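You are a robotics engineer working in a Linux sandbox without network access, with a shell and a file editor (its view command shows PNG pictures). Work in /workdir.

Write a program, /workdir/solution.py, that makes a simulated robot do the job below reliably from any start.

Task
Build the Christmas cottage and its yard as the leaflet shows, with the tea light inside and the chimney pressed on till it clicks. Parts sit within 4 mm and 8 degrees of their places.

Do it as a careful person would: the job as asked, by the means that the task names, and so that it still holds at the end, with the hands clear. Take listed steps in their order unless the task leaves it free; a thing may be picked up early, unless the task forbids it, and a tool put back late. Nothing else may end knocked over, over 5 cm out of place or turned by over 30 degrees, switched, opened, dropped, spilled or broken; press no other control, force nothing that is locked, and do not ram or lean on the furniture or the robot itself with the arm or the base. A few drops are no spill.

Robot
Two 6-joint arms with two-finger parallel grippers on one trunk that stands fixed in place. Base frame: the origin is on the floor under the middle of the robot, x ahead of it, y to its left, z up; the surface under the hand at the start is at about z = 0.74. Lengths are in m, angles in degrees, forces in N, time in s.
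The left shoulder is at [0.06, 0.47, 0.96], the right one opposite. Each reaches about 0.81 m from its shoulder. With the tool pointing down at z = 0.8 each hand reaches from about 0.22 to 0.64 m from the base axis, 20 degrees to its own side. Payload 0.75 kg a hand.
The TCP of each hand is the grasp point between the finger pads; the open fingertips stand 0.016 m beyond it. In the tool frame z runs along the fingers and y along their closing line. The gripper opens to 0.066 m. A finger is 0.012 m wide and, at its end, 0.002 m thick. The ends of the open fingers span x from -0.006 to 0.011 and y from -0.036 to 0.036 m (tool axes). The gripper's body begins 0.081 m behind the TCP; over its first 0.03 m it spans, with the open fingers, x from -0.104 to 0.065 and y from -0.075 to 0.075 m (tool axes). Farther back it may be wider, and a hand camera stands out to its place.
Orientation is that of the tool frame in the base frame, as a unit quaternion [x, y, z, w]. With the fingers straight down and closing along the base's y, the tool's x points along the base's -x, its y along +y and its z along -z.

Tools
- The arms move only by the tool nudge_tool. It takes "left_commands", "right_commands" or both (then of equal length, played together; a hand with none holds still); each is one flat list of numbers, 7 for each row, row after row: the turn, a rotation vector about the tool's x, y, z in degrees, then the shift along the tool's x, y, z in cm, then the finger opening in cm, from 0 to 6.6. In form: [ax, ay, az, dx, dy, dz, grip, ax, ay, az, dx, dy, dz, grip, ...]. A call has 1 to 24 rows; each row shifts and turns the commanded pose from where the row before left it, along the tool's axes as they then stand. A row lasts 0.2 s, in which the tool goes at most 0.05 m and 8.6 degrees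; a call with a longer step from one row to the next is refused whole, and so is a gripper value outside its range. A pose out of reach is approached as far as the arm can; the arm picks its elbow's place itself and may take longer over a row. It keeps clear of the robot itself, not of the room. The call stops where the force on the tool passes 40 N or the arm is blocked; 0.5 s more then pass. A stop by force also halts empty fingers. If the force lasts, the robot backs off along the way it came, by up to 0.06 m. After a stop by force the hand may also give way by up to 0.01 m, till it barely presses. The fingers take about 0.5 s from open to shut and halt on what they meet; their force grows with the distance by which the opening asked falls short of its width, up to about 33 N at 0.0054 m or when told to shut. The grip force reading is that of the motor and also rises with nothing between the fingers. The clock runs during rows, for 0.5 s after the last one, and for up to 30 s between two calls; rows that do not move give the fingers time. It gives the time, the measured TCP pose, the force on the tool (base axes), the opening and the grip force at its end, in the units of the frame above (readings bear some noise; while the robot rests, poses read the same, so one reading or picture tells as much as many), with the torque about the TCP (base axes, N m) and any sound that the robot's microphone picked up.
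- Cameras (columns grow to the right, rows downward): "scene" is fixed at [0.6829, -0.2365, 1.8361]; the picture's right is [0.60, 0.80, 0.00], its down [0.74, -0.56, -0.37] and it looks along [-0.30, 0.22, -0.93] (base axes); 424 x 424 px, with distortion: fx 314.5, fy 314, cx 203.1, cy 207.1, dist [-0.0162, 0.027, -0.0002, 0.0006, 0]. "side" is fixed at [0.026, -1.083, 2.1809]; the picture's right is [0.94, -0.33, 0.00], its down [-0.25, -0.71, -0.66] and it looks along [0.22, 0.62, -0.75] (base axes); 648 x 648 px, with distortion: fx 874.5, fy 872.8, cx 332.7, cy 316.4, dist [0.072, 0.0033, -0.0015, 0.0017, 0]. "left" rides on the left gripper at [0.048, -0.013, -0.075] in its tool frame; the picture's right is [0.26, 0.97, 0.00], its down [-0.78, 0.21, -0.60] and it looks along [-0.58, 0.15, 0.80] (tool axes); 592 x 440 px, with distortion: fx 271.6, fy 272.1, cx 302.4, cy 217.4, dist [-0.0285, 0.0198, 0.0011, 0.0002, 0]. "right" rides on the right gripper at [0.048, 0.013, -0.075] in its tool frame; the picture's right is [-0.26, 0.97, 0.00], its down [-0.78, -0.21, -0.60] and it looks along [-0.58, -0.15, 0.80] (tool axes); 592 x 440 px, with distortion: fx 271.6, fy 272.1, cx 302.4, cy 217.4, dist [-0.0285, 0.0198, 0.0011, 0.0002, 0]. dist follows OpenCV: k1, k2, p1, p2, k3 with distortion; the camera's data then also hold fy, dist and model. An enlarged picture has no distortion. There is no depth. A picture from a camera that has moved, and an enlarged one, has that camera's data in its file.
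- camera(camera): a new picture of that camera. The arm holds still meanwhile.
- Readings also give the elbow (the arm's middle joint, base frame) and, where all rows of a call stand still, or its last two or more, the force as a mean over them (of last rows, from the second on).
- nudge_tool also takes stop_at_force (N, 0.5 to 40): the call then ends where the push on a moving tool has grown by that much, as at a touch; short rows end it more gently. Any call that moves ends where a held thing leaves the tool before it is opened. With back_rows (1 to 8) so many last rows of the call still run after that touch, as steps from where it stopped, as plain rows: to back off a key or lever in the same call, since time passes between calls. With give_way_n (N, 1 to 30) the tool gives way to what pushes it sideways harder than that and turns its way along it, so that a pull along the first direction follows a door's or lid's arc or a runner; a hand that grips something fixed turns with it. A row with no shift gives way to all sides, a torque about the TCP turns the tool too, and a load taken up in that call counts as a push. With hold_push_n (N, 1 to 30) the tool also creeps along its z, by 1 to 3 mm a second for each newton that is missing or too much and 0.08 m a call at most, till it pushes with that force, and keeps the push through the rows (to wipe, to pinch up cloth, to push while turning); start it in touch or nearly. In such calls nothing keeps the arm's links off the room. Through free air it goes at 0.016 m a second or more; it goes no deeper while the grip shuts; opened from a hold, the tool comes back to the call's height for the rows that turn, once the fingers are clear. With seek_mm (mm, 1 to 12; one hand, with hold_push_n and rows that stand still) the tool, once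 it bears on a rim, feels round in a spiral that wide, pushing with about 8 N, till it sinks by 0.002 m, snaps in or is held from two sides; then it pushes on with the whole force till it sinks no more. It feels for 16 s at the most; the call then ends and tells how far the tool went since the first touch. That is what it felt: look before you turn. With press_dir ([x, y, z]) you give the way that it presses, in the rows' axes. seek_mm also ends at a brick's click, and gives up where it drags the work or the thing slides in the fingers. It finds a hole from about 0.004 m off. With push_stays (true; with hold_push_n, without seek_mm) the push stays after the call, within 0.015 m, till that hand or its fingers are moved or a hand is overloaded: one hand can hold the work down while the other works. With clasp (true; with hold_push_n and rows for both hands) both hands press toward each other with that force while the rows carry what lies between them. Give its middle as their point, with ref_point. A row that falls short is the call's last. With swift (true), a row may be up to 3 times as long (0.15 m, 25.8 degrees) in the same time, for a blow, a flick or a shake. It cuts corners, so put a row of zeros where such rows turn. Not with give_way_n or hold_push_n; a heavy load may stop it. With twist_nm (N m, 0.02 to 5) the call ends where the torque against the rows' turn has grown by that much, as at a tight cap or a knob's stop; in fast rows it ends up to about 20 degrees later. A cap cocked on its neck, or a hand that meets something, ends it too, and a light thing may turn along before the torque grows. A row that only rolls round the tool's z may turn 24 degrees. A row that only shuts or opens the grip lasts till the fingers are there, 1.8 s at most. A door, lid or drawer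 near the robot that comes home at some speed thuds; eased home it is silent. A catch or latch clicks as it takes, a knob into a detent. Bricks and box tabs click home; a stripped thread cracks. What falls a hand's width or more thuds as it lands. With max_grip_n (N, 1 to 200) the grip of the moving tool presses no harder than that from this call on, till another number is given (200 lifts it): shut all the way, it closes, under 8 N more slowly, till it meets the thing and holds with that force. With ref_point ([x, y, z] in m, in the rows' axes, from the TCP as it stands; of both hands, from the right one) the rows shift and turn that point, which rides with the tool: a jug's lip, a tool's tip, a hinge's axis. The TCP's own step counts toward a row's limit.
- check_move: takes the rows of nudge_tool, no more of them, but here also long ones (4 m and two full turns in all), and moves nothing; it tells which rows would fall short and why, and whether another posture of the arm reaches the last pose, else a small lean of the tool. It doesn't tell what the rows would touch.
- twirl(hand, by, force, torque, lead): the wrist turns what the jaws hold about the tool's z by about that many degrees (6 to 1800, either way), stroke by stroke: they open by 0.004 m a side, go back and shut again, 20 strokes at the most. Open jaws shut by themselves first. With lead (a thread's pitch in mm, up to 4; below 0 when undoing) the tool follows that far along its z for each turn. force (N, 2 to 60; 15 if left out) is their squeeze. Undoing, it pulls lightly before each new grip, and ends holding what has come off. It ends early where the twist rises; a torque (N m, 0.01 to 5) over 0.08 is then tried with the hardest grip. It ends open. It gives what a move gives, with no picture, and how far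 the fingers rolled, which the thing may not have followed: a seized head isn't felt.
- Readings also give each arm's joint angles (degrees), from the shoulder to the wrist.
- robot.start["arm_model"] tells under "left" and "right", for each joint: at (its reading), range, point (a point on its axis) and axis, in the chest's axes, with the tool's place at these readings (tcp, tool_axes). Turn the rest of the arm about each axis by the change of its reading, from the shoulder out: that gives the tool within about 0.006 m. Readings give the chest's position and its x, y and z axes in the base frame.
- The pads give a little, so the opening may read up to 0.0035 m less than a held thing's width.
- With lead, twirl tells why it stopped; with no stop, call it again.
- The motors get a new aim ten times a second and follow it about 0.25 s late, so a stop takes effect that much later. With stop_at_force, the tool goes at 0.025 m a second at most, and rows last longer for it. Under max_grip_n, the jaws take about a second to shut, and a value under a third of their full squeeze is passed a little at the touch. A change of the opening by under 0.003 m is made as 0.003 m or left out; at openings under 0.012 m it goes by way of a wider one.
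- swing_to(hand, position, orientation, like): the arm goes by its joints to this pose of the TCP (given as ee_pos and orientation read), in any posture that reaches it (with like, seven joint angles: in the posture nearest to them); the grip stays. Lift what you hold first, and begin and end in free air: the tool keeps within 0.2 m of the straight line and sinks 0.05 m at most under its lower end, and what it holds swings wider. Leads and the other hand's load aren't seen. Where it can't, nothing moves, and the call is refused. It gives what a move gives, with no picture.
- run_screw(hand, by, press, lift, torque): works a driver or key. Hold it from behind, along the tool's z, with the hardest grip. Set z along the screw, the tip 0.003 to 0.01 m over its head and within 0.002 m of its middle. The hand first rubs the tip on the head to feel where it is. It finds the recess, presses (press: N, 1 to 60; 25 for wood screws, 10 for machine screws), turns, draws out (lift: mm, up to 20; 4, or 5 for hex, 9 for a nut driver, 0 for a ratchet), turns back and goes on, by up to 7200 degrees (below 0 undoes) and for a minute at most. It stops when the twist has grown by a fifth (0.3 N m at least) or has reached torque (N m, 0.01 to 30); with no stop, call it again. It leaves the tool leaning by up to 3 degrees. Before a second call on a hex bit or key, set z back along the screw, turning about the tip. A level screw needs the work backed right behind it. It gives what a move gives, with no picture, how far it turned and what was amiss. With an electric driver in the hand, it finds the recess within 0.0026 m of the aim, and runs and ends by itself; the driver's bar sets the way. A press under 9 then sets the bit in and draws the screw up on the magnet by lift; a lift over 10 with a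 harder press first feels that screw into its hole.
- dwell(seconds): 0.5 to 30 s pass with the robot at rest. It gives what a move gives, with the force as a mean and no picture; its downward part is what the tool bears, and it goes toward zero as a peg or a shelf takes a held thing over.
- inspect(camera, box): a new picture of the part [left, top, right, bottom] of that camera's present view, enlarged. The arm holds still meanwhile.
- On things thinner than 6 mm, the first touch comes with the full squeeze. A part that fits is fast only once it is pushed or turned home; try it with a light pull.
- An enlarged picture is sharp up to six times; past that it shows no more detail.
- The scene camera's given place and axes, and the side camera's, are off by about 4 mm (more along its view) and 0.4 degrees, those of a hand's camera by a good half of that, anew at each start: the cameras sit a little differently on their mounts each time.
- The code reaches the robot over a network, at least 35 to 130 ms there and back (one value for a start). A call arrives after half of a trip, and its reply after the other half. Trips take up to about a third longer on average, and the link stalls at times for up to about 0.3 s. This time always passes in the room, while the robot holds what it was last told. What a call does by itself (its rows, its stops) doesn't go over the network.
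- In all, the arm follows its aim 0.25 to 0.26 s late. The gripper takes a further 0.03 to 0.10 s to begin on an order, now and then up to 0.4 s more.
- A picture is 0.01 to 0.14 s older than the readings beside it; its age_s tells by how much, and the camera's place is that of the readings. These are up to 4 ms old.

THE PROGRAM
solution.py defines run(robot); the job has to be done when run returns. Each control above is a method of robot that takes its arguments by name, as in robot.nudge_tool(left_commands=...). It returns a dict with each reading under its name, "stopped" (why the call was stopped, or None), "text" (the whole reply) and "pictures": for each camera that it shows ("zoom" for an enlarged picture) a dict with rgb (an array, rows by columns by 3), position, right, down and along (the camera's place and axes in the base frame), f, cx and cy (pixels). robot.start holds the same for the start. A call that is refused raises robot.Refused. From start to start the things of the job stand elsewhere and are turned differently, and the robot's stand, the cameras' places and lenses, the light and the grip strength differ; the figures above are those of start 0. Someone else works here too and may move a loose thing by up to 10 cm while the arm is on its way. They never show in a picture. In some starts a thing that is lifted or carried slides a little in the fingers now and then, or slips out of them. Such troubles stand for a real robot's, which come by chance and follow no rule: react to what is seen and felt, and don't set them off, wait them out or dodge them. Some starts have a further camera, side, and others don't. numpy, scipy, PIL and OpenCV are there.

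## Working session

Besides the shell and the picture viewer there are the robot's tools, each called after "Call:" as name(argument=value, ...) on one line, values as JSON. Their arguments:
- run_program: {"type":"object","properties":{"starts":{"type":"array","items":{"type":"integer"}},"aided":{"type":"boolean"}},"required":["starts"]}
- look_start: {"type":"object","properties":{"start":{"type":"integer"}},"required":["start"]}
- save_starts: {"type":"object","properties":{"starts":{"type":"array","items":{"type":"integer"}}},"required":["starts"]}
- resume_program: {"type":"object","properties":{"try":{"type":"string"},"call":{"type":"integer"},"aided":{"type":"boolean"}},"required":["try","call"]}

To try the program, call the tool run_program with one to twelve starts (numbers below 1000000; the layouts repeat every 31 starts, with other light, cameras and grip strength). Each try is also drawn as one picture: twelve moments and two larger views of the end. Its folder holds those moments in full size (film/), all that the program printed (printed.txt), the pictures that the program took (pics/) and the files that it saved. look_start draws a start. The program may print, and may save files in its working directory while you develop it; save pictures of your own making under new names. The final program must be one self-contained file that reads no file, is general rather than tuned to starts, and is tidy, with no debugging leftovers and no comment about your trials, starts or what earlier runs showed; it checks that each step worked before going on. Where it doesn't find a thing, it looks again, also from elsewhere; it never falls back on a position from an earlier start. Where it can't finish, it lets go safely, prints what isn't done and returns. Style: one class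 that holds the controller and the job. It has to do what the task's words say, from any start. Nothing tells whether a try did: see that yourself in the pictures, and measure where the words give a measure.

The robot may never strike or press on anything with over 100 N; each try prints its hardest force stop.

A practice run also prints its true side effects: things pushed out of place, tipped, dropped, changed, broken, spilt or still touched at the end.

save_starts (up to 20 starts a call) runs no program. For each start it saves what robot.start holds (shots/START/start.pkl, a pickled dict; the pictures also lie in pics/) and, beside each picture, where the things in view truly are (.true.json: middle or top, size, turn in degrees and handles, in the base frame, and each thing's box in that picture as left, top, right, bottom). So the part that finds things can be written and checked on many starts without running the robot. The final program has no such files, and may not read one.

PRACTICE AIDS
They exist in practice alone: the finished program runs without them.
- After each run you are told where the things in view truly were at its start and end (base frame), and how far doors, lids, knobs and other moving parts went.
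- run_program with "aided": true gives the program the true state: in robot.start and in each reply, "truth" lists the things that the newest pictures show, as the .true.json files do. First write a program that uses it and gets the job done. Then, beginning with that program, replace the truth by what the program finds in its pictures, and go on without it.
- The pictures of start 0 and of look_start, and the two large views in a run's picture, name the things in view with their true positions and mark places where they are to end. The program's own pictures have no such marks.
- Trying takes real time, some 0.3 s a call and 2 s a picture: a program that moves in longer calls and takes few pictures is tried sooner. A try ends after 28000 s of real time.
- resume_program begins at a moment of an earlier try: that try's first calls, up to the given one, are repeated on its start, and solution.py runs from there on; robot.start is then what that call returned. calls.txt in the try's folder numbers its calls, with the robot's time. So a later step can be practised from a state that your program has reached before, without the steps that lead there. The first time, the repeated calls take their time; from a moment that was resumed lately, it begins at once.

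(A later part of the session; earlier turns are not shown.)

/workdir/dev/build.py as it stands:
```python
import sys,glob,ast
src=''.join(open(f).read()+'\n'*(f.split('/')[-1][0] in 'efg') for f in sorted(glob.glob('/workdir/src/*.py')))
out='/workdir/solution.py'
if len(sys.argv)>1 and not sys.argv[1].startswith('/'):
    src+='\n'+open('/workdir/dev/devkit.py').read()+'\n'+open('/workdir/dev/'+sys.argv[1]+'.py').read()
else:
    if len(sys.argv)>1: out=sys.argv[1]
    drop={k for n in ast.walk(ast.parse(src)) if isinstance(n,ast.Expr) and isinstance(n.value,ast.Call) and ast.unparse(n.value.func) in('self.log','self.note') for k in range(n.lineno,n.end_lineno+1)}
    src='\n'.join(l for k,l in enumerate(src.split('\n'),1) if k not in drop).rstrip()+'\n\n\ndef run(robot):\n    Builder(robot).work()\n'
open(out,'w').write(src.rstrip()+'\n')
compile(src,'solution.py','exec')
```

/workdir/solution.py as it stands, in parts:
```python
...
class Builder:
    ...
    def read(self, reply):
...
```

Call:
run_program(starts=[147,188,145,146,150,159], aided=true)

```text
start 147: the program ran to its end; ended at 470 s after 264 calls; force stops 0; side effects: none; picture: runs/062_start147/film.png
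truly, at the start (base frame, m): snowy yard base middle [0.502, 0.008, 0.752], turned -98.0 degrees; grooved corner post middle [0.352, 0.406, 0.785], turned -81.0 degrees; grooved corner post middle [0.362, 0.34, 0.785], turned -81.0 degrees; grooved corner post middle [0.373, 0.275, 0.785], turned -81.0 degrees; grooved corner post middle [0.383, 0.21, 0.785], turned -81.0 degrees; door wall middle [0.417, 0.38, 0.793], turned -81.0 degrees; window wall middle [0.437, 0.252, 0.793], turned -81.0 degrees; gable wall middle [0.473, 0.409, 0.812], turned -81.0 degrees; gable wall middle [0.547, 0.42, 0.812], turned -81.0 degrees; battery tea light middle [0.385, -0.218, 0.776], turned -173.0 degrees; cottage roof middle [0.565, 0.272, 0.794], turned -177.0 degrees; picket fence middle [0.402, -0.421, 0.77], turned -74.0 degrees; picket fence middle [0.455, -0.406, 0.77], turned -74.0 degrees; green brush tree middle [0.549, -0.208, 0.804], turned -74.0 degrees; pink brush tree middle [0.572, -0.29, 0.786], turned -74.0 degrees; red brush tree middle [0.615, -0.511, 0.754], turned 6.0 degrees
truly, at the end (base frame, m): snowy yard base middle [0.369, 0.022, 0.752], turned -99.0 degrees; grooved corner post middle [0.448, 0.063, 0.787], turned 172.0 degrees; grooved corner post middle [0.432, -0.041, 0.787], turned 81.0 degrees; grooved corner post middle [0.359, -0.03, 0.788], turned -9.0 degrees; grooved corner post middle [0.375, 0.074, 0.787], turned -98.0 degrees; door wall middle [0.417, 0.38, 0.793], turned -81.0 degrees; window wall middle [0.437, 0.252, 0.793], turned -81.0 degrees; gable wall middle [0.473, 0.409, 0.812], turned -81.0 degrees; gable wall middle [0.548, 0.42, 0.812], turned -81.0 degrees; battery tea light middle [0.385, -0.218, 0.776],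 turned -173.0 degrees; cottage roof middle [0.566, 0.272, 0.794], turned -177.0 degrees; picket fence middle [0.402, -0.421, 0.77], turned -74.0 degrees; picket fence middle [0.455, -0.406, 0.77], turned -74.0 degrees; green brush tree middle [0.549, -0.208, 0.804], turned -74.0 degrees; pink brush tree middle [0.572, -0.29, 0.786], turned -74.0 degrees; red brush tree middle [0.615, -0.511, 0.754], turned 6.0 degrees

start 188: the program ran to its end; ended at 433 s after 248 calls; force stops 0; side effects: none; picture: runs/062_start188/film.png
truly, at the start (base frame, m): snowy yard base middle [0.502, 0.036, 0.752], turned -98.0 degrees; grooved corner post middle [0.371, 0.456, 0.785], turned -92.0 degrees; grooved corner post middle [0.369, 0.39, 0.785], turned -92.0 degrees; grooved corner post middle [0.366, 0.324, 0.785], turned -92.0 degrees; grooved corner post middle [0.363, 0.258, 0.785], turned -92.0 degrees; door wall middle [0.43, 0.419, 0.793], turned -92.0 degrees; window wall middle [0.424, 0.289, 0.793], turned -92.0 degrees; gable wall middle [0.491, 0.436, 0.812], turned -92.0 degrees; gable wall middle [0.566, 0.433, 0.812], turned -92.0 degrees; battery tea light middle [0.387, -0.227, 0.776], turned -94.0 degrees; cottage roof middle [0.572, 0.292, 0.794], turned -13.0 degrees; picket fence middle [0.332, -0.347, 0.77], turned -93.0 degrees; picket fence middle [0.387, -0.351, 0.77], turned -93.0 degrees; green brush tree middle [0.541, -0.194, 0.804], turned -93.0 degrees; pink brush tree middle [0.383, -0.439, 0.78], turned -83.0 degrees; red brush tree middle [0.593, -0.293, 0.788], turned 102.0 degrees
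truly, at the end (base frame, m): snowy yard base middle [0.37, 0.038, 0.752], turned -98.0 degrees; grooved corner post middle [0.449, 0.081, 0.787], turned 173.0 degrees; grooved corner post middle [0.434, -0.024, 0.787], turned 81.0 degrees; grooved corner post middle [0.36, -0.014, 0.788], turned -9.0 degrees; grooved corner post middle [0.376, 0.091, 0.787], turned -98.0 degrees; door wall middle [0.43, 0.419, 0.793], turned -93.0 degrees; window wall middle [0.425, 0.289, 0.793], turned -93.0 degrees; gable wall middle [0.491, 0.437, 0.812], turned -93.0 degrees; gable wall middle [0.566, 0.433, 0.812], turned -93.0 degrees; battery tea light middle [0.387, -0.227, 0.776], turned -94.0 degrees; cottage roof middle [0.572, 0.292, 0.794], turned -13.0 degrees; picket fence middle [0.332, -0.347, 0.77], turned -93.0 degrees; picket fence middle [0.387, -0.351, 0.77], turned -93.0 degrees; green brush tree middle [0.541, -0.194, 0.804], turned -93.0 degrees; pink brush tree middle [0.383, -0.439, 0.78], turned -83.0 degrees; red brush tree middle [0.593, -0.293, 0.788], turned 102.0 degrees

start 145: the program ran to its end; ended at 406 s after 243 calls; force stops 0; side effects: none; picture: runs/062_start145/film.png
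truly, at the start (base frame, m): snowy yard base middle [0.442, 0.006, 0.752], turned -89.0 degrees; grooved corner post middle [0.337, 0.403, 0.785], turned -84.0 degrees; grooved corner post middle [0.343, 0.337, 0.785], turned -84.0 degrees; grooved corner post middle [0.349, 0.271, 0.785], turned -84.0 degrees; grooved corner post middle [0.356, 0.206, 0.785], turned -84.0 degrees; door wall middle [0.4, 0.374, 0.793], turned -84.0 degrees; window wall middle [0.412, 0.244, 0.793], turned -84.0 degrees; gable wall middle [0.457, 0.399, 0.812], turned -84.0 degrees; gable wall middle [0.532, 0.407, 0.812], turned -84.0 degrees; battery tea light middle [0.423, -0.241, 0.776], turned -19.0 degrees; cottage roof middle [0.575, 0.251, 0.785], turned 89.0 degrees; picket fence middle [0.39, -0.367, 0.77], turned -86.0 degrees; picket fence middle [0.445, -0.363, 0.77], turned -86.0 degrees; green brush tree middle [0.59, -0.358, 0.804], turned 132.0 degrees; pink brush tree middle [0.572, -0.427, 0.78], turned 98.0 degrees; red brush tree middle [0.511, -0.517, 0.754], turned -163.0 degrees
truly, at the end (base frame, m): snowy yard base middle [0.373, 0.024, 0.752], turned -89.0 degrees; grooved corner post middle [0.444, 0.078, 0.787], turned -179.0 degrees; grooved corner post middle [0.446, -0.028, 0.787], turned 91.0 degrees; grooved corner post middle [0.371, -0.029, 0.788], turned 2.0 degrees; grooved corner post middle [0.37, 0.077, 0.787], turned -88.0 degrees; door wall middle [0.4, 0.374, 0.793], turned -84.0 degrees; window wall middle [0.412, 0.244, 0.793], turned -84.0 degrees; gable wall middle [0.458, 0.399, 0.812], turned -84.0 degrees; gable wall middle [0.532, 0.407, 0.812], turned -84.0 degrees; battery tea light middle [0.423, -0.241, 0.776], turned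 -19.0 degrees; cottage roof middle [0.575, 0.251, 0.785], turned 89.0 degrees; picket fence middle [0.39, -0.367, 0.77], turned -86.0 degrees; picket fence middle [0.445, -0.363, 0.77], turned -86.0 degrees; green brush tree middle [0.59, -0.358, 0.804], turned 132.0 degrees; pink brush tree middle [0.572, -0.427, 0.78], turned 98.0 degrees; red brush tree middle [0.511, -0.517, 0.754], turned -163.0 degrees

start 146: the program ran to its end; ended at 521 s after 288 calls; force stops 0; side effects: none; picture: runs/062_start146/film.png
truly, at the start (base frame, m): snowy yard base middle [0.5, 0.016, 0.752], turned -89.0 degrees; grooved corner post middle [0.386, 0.451, 0.785], turned -90.0 degrees; grooved corner post middle [0.386, 0.385, 0.785], turned -90.0 degrees; grooved corner post middle [0.387, 0.319, 0.785], turned -90.0 degrees; grooved corner post middle [0.387, 0.253, 0.785], turned -90.0 degrees; door wall middle [0.446, 0.416, 0.793], turned -90.0 degrees; window wall middle [0.447, 0.286, 0.793], turned -90.0 degrees; gable wall middle [0.506, 0.437, 0.812], turned -90.0 degrees; gable wall middle [0.581, 0.437, 0.812], turned -90.0 degrees; battery tea light middle [0.589, -0.327, 0.776], turned 3.0 degrees; cottage roof middle [0.592, 0.275, 0.794], turned -162.0 degrees; picket fence middle [0.445, -0.362, 0.77], turned -92.0 degrees; picket fence middle [0.5, -0.364, 0.77], turned -92.0 degrees; green brush tree middle [0.65, -0.203, 0.804], turned -92.0 degrees; pink brush tree middle [0.331, -0.318, 0.753], turned -90.0 degrees; red brush tree middle [0.643, -0.522, 0.754], turned -135.0 degrees
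truly, at the end (base frame, m): snowy yard base middle [0.399, 0.041, 0.752], turned -89.0 degrees; grooved corner post middle [0.47, 0.094, 0.787], turned -179.0 degrees; grooved corner post middle [0.471, -0.012, 0.787], turned 91.0 degrees; grooved corner post middle [0.398, -0.013, 0.788], turned 0.0 degrees; grooved corner post middle [0.396, 0.093, 0.787], turned -91.0 degrees; door wall middle [0.446, 0.416, 0.793], turned -90.0 degrees; window wall middle [0.447, 0.286, 0.793], turned -90.0 degrees; gable wall middle [0.506, 0.437, 0.812], turned -90.0 degrees; gable wall middle [0.581, 0.437, 0.812], turned -90.0 degrees; battery tea light middle [0.589, -0.327, 0.776], turned 3.0 degrees; cottage roof middle [0.593, 0.275, 0.794], turned -162.0 degrees; picket fence middle [0.445, -0.362, 0.77], turned -92.0 degrees; picket fence middle [0.5, -0.364, 0.77], turned -92.0 degrees; green brush tree middle [0.65, -0.203, 0.804], turned -92.0 degrees; pink brush tree middle [0.331, -0.318, 0.753], turned -90.0 degrees; red brush tree middle [0.643, -0.522, 0.754], turned -135.0 degrees

start 150: the program ran to its end; ended at 455 s after 271 calls; force stops 0; side effects: none; picture: runs/062_start150/film.png
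truly, at the start (base frame, m): snowy yard base middle [0.488, 0.052, 0.752], turned -91.0 degrees; grooved corner post middle [0.378, 0.467, 0.785], turned -98.0 degrees; grooved corner post middle [0.369, 0.402, 0.785], turned -98.0 degrees; grooved corner post middle [0.359, 0.337, 0.785], turned -98.0 degrees; grooved corner post middle [0.35, 0.271, 0.785], turned -98.0 degrees; door wall middle [0.433, 0.424, 0.793], turned -98.0 degrees; window wall middle [0.414, 0.296, 0.793], turned -98.0 degrees; gable wall middle [0.495, 0.436, 0.812], turned -98.0 degrees; gable wall middle [0.569, 0.425, 0.812], turned -98.0 degrees; battery tea light middle [0.328, -0.212, 0.776], turned -128.0 degrees; cottage roof middle [0.525, 0.293, 0.794], turned -98.0 degrees; picket fence middle [0.36, -0.365, 0.77], turned -86.0 degrees; picket fence middle [0.415, -0.361, 0.77], turned -86.0 degrees; green brush tree middle [0.689, -0.162, 0.754], turned -91.0 degrees; pink brush tree middle [0.36, -0.438, 0.78], turned -41.0 degrees; red brush tree middle [0.553, -0.501, 0.754], turned 125.0 degrees
truly, at the end (base frame, m): snowy yard base middle [0.372, 0.039, 0.752], turned -92.0 degrees; grooved corner post middle [0.445, 0.09, 0.787], turned 179.0 degrees; grooved corner post middle [0.442, -0.016, 0.787], turned 88.0 degrees; grooved corner post middle [0.368, -0.014, 0.788], turned -2.0 degrees; grooved corner post middle [0.371, 0.092, 0.787], turned -92.0 degrees; door wall middle [0.433, 0.424, 0.793], turned -98.0 degrees; window wall middle [0.414, 0.296, 0.793], turned -98.0 degrees; gable wall middle [0.495, 0.436, 0.812], turned -98.0 degrees; gable wall middle [0.569, 0.425, 0.812], turned -98.0 degrees; battery tea light middle [0.328, -0.212, 0.776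], turned -128.0 degrees; cottage roof middle [0.525, 0.293, 0.794], turned -98.0 degrees; picket fence middle [0.36, -0.365, 0.77], turned -86.0 degrees; picket fence middle [0.415, -0.361, 0.77], turned -86.0 degrees; green brush tree middle [0.689, -0.162, 0.754], turned -91.0 degrees; pink brush tree middle [0.36, -0.438, 0.78], turned -41.0 degrees; red brush tree middle [0.553, -0.501, 0.754], turned 125.0 degrees

start 159: the program ran to its end; ended at 433 s after 260 calls; force stops 0; side effects: none; picture: runs/062_start159/film.png
truly, at the start (base frame, m): snowy yard base middle [0.48, 0.028, 0.752], turned -11.0 degrees; grooved corner post middle [0.354, 0.412, 0.785], turned -85.0 degrees; grooved corner post middle [0.359, 0.346, 0.785], turned -85.0 degrees; grooved corner post middle [0.365, 0.281, 0.785], turned -85.0 degrees; grooved corner post middle [0.37, 0.215, 0.785], turned -85.0 degrees; door wall middle [0.416, 0.382, 0.793], turned -85.0 degrees; window wall middle [0.427, 0.253, 0.793], turned -85.0 degrees; gable wall middle [0.474, 0.407, 0.812], turned -85.0 degrees; gable wall middle [0.549, 0.413, 0.812], turned -85.0 degrees; battery tea light middle [0.303, -0.303, 0.765], turned -4.0 degrees; cottage roof middle [0.559, 0.276, 0.794], turned -15.0 degrees; picket fence middle [0.36, -0.38, 0.77], turned -89.0 degrees; picket fence middle [0.415, -0.379, 0.77], turned -89.0 degrees; green brush tree middle [0.614, -0.267, 0.798], turned 10.0 degrees; pink brush tree middle [0.558, -0.296, 0.786], turned -89.0 degrees; red brush tree middle [0.584, -0.552, 0.754], turned -55.0 degrees
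truly, at the end (base frame, m): snowy yard base middle [0.374, 0.041, 0.752], turned -7.0 degrees; grooved corner post middle [0.33, 0.119, 0.787], turned -97.0 degrees; grooved corner post middle [0.436, 0.105, 0.787], turned 173.0 degrees; grooved corner post middle [0.426, 0.032, 0.788], turned 83.0 degrees; grooved corner post middle [0.321, 0.045, 0.787], turned -7.0 degrees; door wall middle [0.416, 0.383, 0.793], turned -85.0 degrees; window wall middle [0.427, 0.253, 0.793], turned -85.0 degrees; gable wall middle [0.474, 0.408, 0.812], turned -85.0 degrees; gable wall middle [0.549, 0.414, 0.812], turned -85.0 degrees; battery tea light middle [0.303, -0.303, 0.765], turned -4.0 degrees; cottage roof middle [0.558, 0.276, 0.794], turned -15.0 degrees; picket fence middle [0.36, -0.38, 0.77], turned -89.0 degrees; picket fence middle [0.415, -0.379, 0.77], turned -89.0 degrees; green brush tree middle [0.614, -0.267, 0.798], turned 10.0 degrees; pink brush tree middle [0.558, -0.296, 0.786], turned -89.0 degrees; red brush tree middle [0.584, -0.552, 0.754], turned -55.0 degrees
```

```bash
cd /workdir && export OMP_NUM_THREADS=1 && python dev/build.py; for d in runs/062_*; do echo "## $d"; grep -E "SKEW|wiggle|hover|lowered|RESULT|TROUBLE|reply|Error" $d/log.txt | cut -d' ' -f3- | sed 's/^hover.*/hover/; s/ grooves.*//; s/\[ */[/; s/  */ /g' | awk '/^wiggle/{print "w"$2;next} /^lowered/{print "z="$4;next} {print}' | tr '\n' '|' | sed 's/SKEW/\nSKEW/g'; echo; done; diff solution.py bak/final_053.py; awk 'length>130' solution.py
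```

```text
## runs/062_start145

SKEW -3|hover|w2.50|w-2.50|z=2.33|z=-0.88|RESULT post 1 [-0.11 0.41 -0.52 0.17 0.15 2.07]|
SKEW -4.50|hover|w2.50|w-2.50|z=-0.31|RESULT post 2 [-0.08 -0.11 -0.29 -0.25 -0.17 2.27]|
SKEW 2|hover|w2.50|z=0.18|RESULT post 3 [0.21 0.04 -0.03 -0.34 -0.04 -0.51]|
SKEW 3|hover|hover|w2.50|z=0.38|RESULT post 4 [0.37 0.13 0.15 0.13 -0.39 1.11]|
## runs/062_start146

SKEW 2|hover|z=2.71|z=-0.08|RESULT post 1 [-0.02 0.35 0.01 0.46 0.17 -0.1 ]|
SKEW 3|hover|w2.50|z=2.98|z=2.38|z=0.37|RESULT post 2 [-0.01 -0.09 -0.2 -0.36 -0.3 1.51]|
SKEW -3|hover|z=5.04|z=4.49|z=3.95|RESULT post 3 [0.06 -0.04 0.14 -0.29 0.06 -0.28]|
SKEW -4.50|hover|w2.50|w-2.50|w4.50|w-4.50|z=-0.13|RESULT post 4 [0.33 0.06 0.07 0.04 -0.19 1.2 ]|
## runs/062_start147
TROUBLE the base is not where it was expected|
SKEW 2|hover|w2.50|z=-0.02|RESULT post 1 [-0.06 0.4 -0.11 0.48 0.16 2. ]|
SKEW 3|hover|z=3.19|z=0.21|RESULT post 2 [-0.05 -0.01 -0.13 -0.41 -0.35 1.29]|
SKEW -3|hover|hover|w2.50|w-2.50|z=1.34|RESULT post 3 [0.2 0.02 0.03 -0.01 -0.02 -1.09]|
SKEW -4.50|hover|w2.50|w-2.50|w4.50|w-4.50|z=-0.38|RESULT post 4 [0.28 0.06 0.26 0.07 -0.5 1.41]|
## runs/062_start150

SKEW -4.50|hover|hover|hover|hover|hover|w2.50|w-2.50|w4.50|w-4.50|z=1.04|RESULT post 1 [-0.32 0.53 -0.15 0.4 0.22 1.2 ]|
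SKEW 2|hover|w2.50|z=0.08|RESULT post 2 [0.18 0.01 -0.09 0.06 0.01 -0.04]|
SKEW 3|hover|w2.50|z=0.2|RESULT post 3 [0.22 -0.04 0.14 -0.25 -0.03 -0.24]|
SKEW -3|hover|w2.50|w-2.50|z=0.22|RESULT post 4 [0.28 0.18 0.16 0.13 -0.33 2.18]|
## runs/062_start159

SKEW -4.50|hover|z=6.1|z=5.47|z=4.19|RESULT post 1 [-0.06 -0.05 1.33 -0.69 -0.55 -1.62]|
SKEW 2|hover|w2.50|z=0.06|RESULT post 2 [0.01 0.22 -0.03 0.12 0.03 1.23]|
SKEW 3|hover|hover|hover|w2.50|z=0.51|RESULT post 3 [0.35 0.06 0.14 0.1 -0.5 1.53]|
SKEW -3|hover|w2.50|w-2.50|z=0.16|RESULT post 4 [-0.1 0.28 -0.05 0.03 0.02 1.45]|
## runs/062_start188

SKEW -4.50|hover|w2.50|w-2.50|w4.50|w-4.50|z=6.94|z=6.33|z=1.86|RESULT post 1 [0.01 0.33 0.04 0.33 -0.02 -0.01]|
SKEW 2|hover|w2.50|z=0.11|RESULT post 2 [-0.04 -0.02 -0.22 -0.25 -0.21 0.6 ]|
SKEW 3|hover|w2.50|z=0.26|RESULT post 3 [0.24 0.27 -0.04 -0.23 -0.07 -0.61]|
SKEW -3|hover|w2.50|w-2.50|z=0.15|RESULT post 4 [0.26 0.12 0.23 0.07 -0.42 2.07]|
1279,1280c1279,1280
<     def press(self, arm, start, force, shift, spin=0):
<         """Bears down with about that force more than at the aim `start` with a shift and a spin, and with none sideways."""
---
>     def press(self, arm, start, force, shift):
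>         """Bears down with about that force more than at the aim `start` with a shift, and with none sideways."""
1282c1282
<         start = start + np.linalg.solve(np.c_[np.cross(axes, tool[:3, 3] - points), axes].T, np.r_[shift, spin * Z])
---
>         start = start + np.linalg.solve(np.c_[np.cross(axes, tool[:3, 3] - points), axes].T, np.r_[shift, 0 * Z])
1284,1285c1284
<         step = twist_between(arm.command, tool_at(arm.hand, goal))
<         count = int(max(norm(step[:3]) / 0.005, norm(step[3:]) / (2 * DEG))) + 1
---
>         count = int(norm(twist_between(arm.command, tool_at(arm.hand, goal))[:3]) / 0.005) + 1
2070,2071d2068
<                 if item.kind == "post" and not entered():
<                     self.wiggle(item, entered)
2089,2098d2085
<     def wiggle(self, item, entered):
<         """Turns a post that is pressed into its socket's mouth to and fro; the turn at which it sinks is the square one."""
<         arm, start, before = item.holder, item.holder.aim, item.pose
<         for spin in np.array([2.5, -2.5, 4.5, -4.5]) * DEG:
<             self.press(arm, start, 0, spin * np.cross(Z, (arm.tool - item.pose)[:3, 3]), spin)
<             if entered():
<                 item.hold = item.hold @ pose(turn(-Z * twist_between(before, item.pose)[5]))
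<                 self.refresh()
<                 break
< 
2100,2103c2087
<         """Lowers a part that has begun to go in; tells whether it can be let go.
< 
<         A post that is cocked in its socket slides home when the fingers open; pulled out, it might lift the base.
<         """
---
>         """Lowers a part that has begun to go in; tells whether it got down to its seat."""
2116c2100
<         return arm.load.kind == "post" and error()[2] < kind.entry - 0.004
---
>         return False
```

```bash
cd /workdir; cp solution.py bak/final_062.py; tar czf bak/ctx21.tgz src; wc solution.py; python -c "import ast;ast.parse(open('solution.py').read())"; head -60 solution.py; ls runs | tail -8
```

```text
  2555  17440 144415 solution.py
"""Builds the Christmas cottage kit with two arms."""
from collections import Counter
from contextlib import contextmanager, suppress
from itertools import accumulate, compress, islice, pairwise, product
from types import SimpleNamespace as Record

import cv2
import numpy as np
from scipy import linalg, ndimage
from scipy.spatial import ConvexHull
from scipy.spatial.transform import Rotation

MM = 0.001
DEG = np.pi / 180
X, Y, Z = np.eye(3)


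# ---------------------------------------------------------------- poses

def turn(vector):
    """The rotation matrix of a rotation vector."""
    return cv2.Rodrigues(np.asarray(vector, float))[0]


def turn_of(matrix):
    """The rotation vector of a rotation matrix."""
    return Rotation.from_matrix(matrix).as_rotvec()


def pose(rotation=None, position=(0, 0, 0)):
    result = np.eye(4)
    if rotation is not None:
        result[:3, :3] = rotation
    result[:3, 3] = position
    return result


def flat(x, y, z=0.0, yaw=0.0):
    """An upright pose, from millimetres and degrees."""
    return pose(turn(Z * yaw * DEG), np.array([x, y, z]) * MM)


def inverse(frame):
    return pose(frame[:3, :3].T, -frame[:3, :3].T @ frame[:3, 3])


def carry(frame, points):
    return np.asarray(points) @ frame[:3, :3].T + frame[:3, 3]


def shifted(frame, by):
    return pose(frame[:3, :3], frame[:3, 3] + by)


def twisted(frame, twist):
    """The frame shifted by twist[:3] and turned about its own origin by twist[3:]."""
    return pose(turn(twist[3:]) @ frame[:3, :3], frame[:3, 3] + twist[:3])


def twist_between(first, second):
060_start147
061_start147
062_start145
062_start146
062_start147
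062_start150
062_start159
062_start188
```

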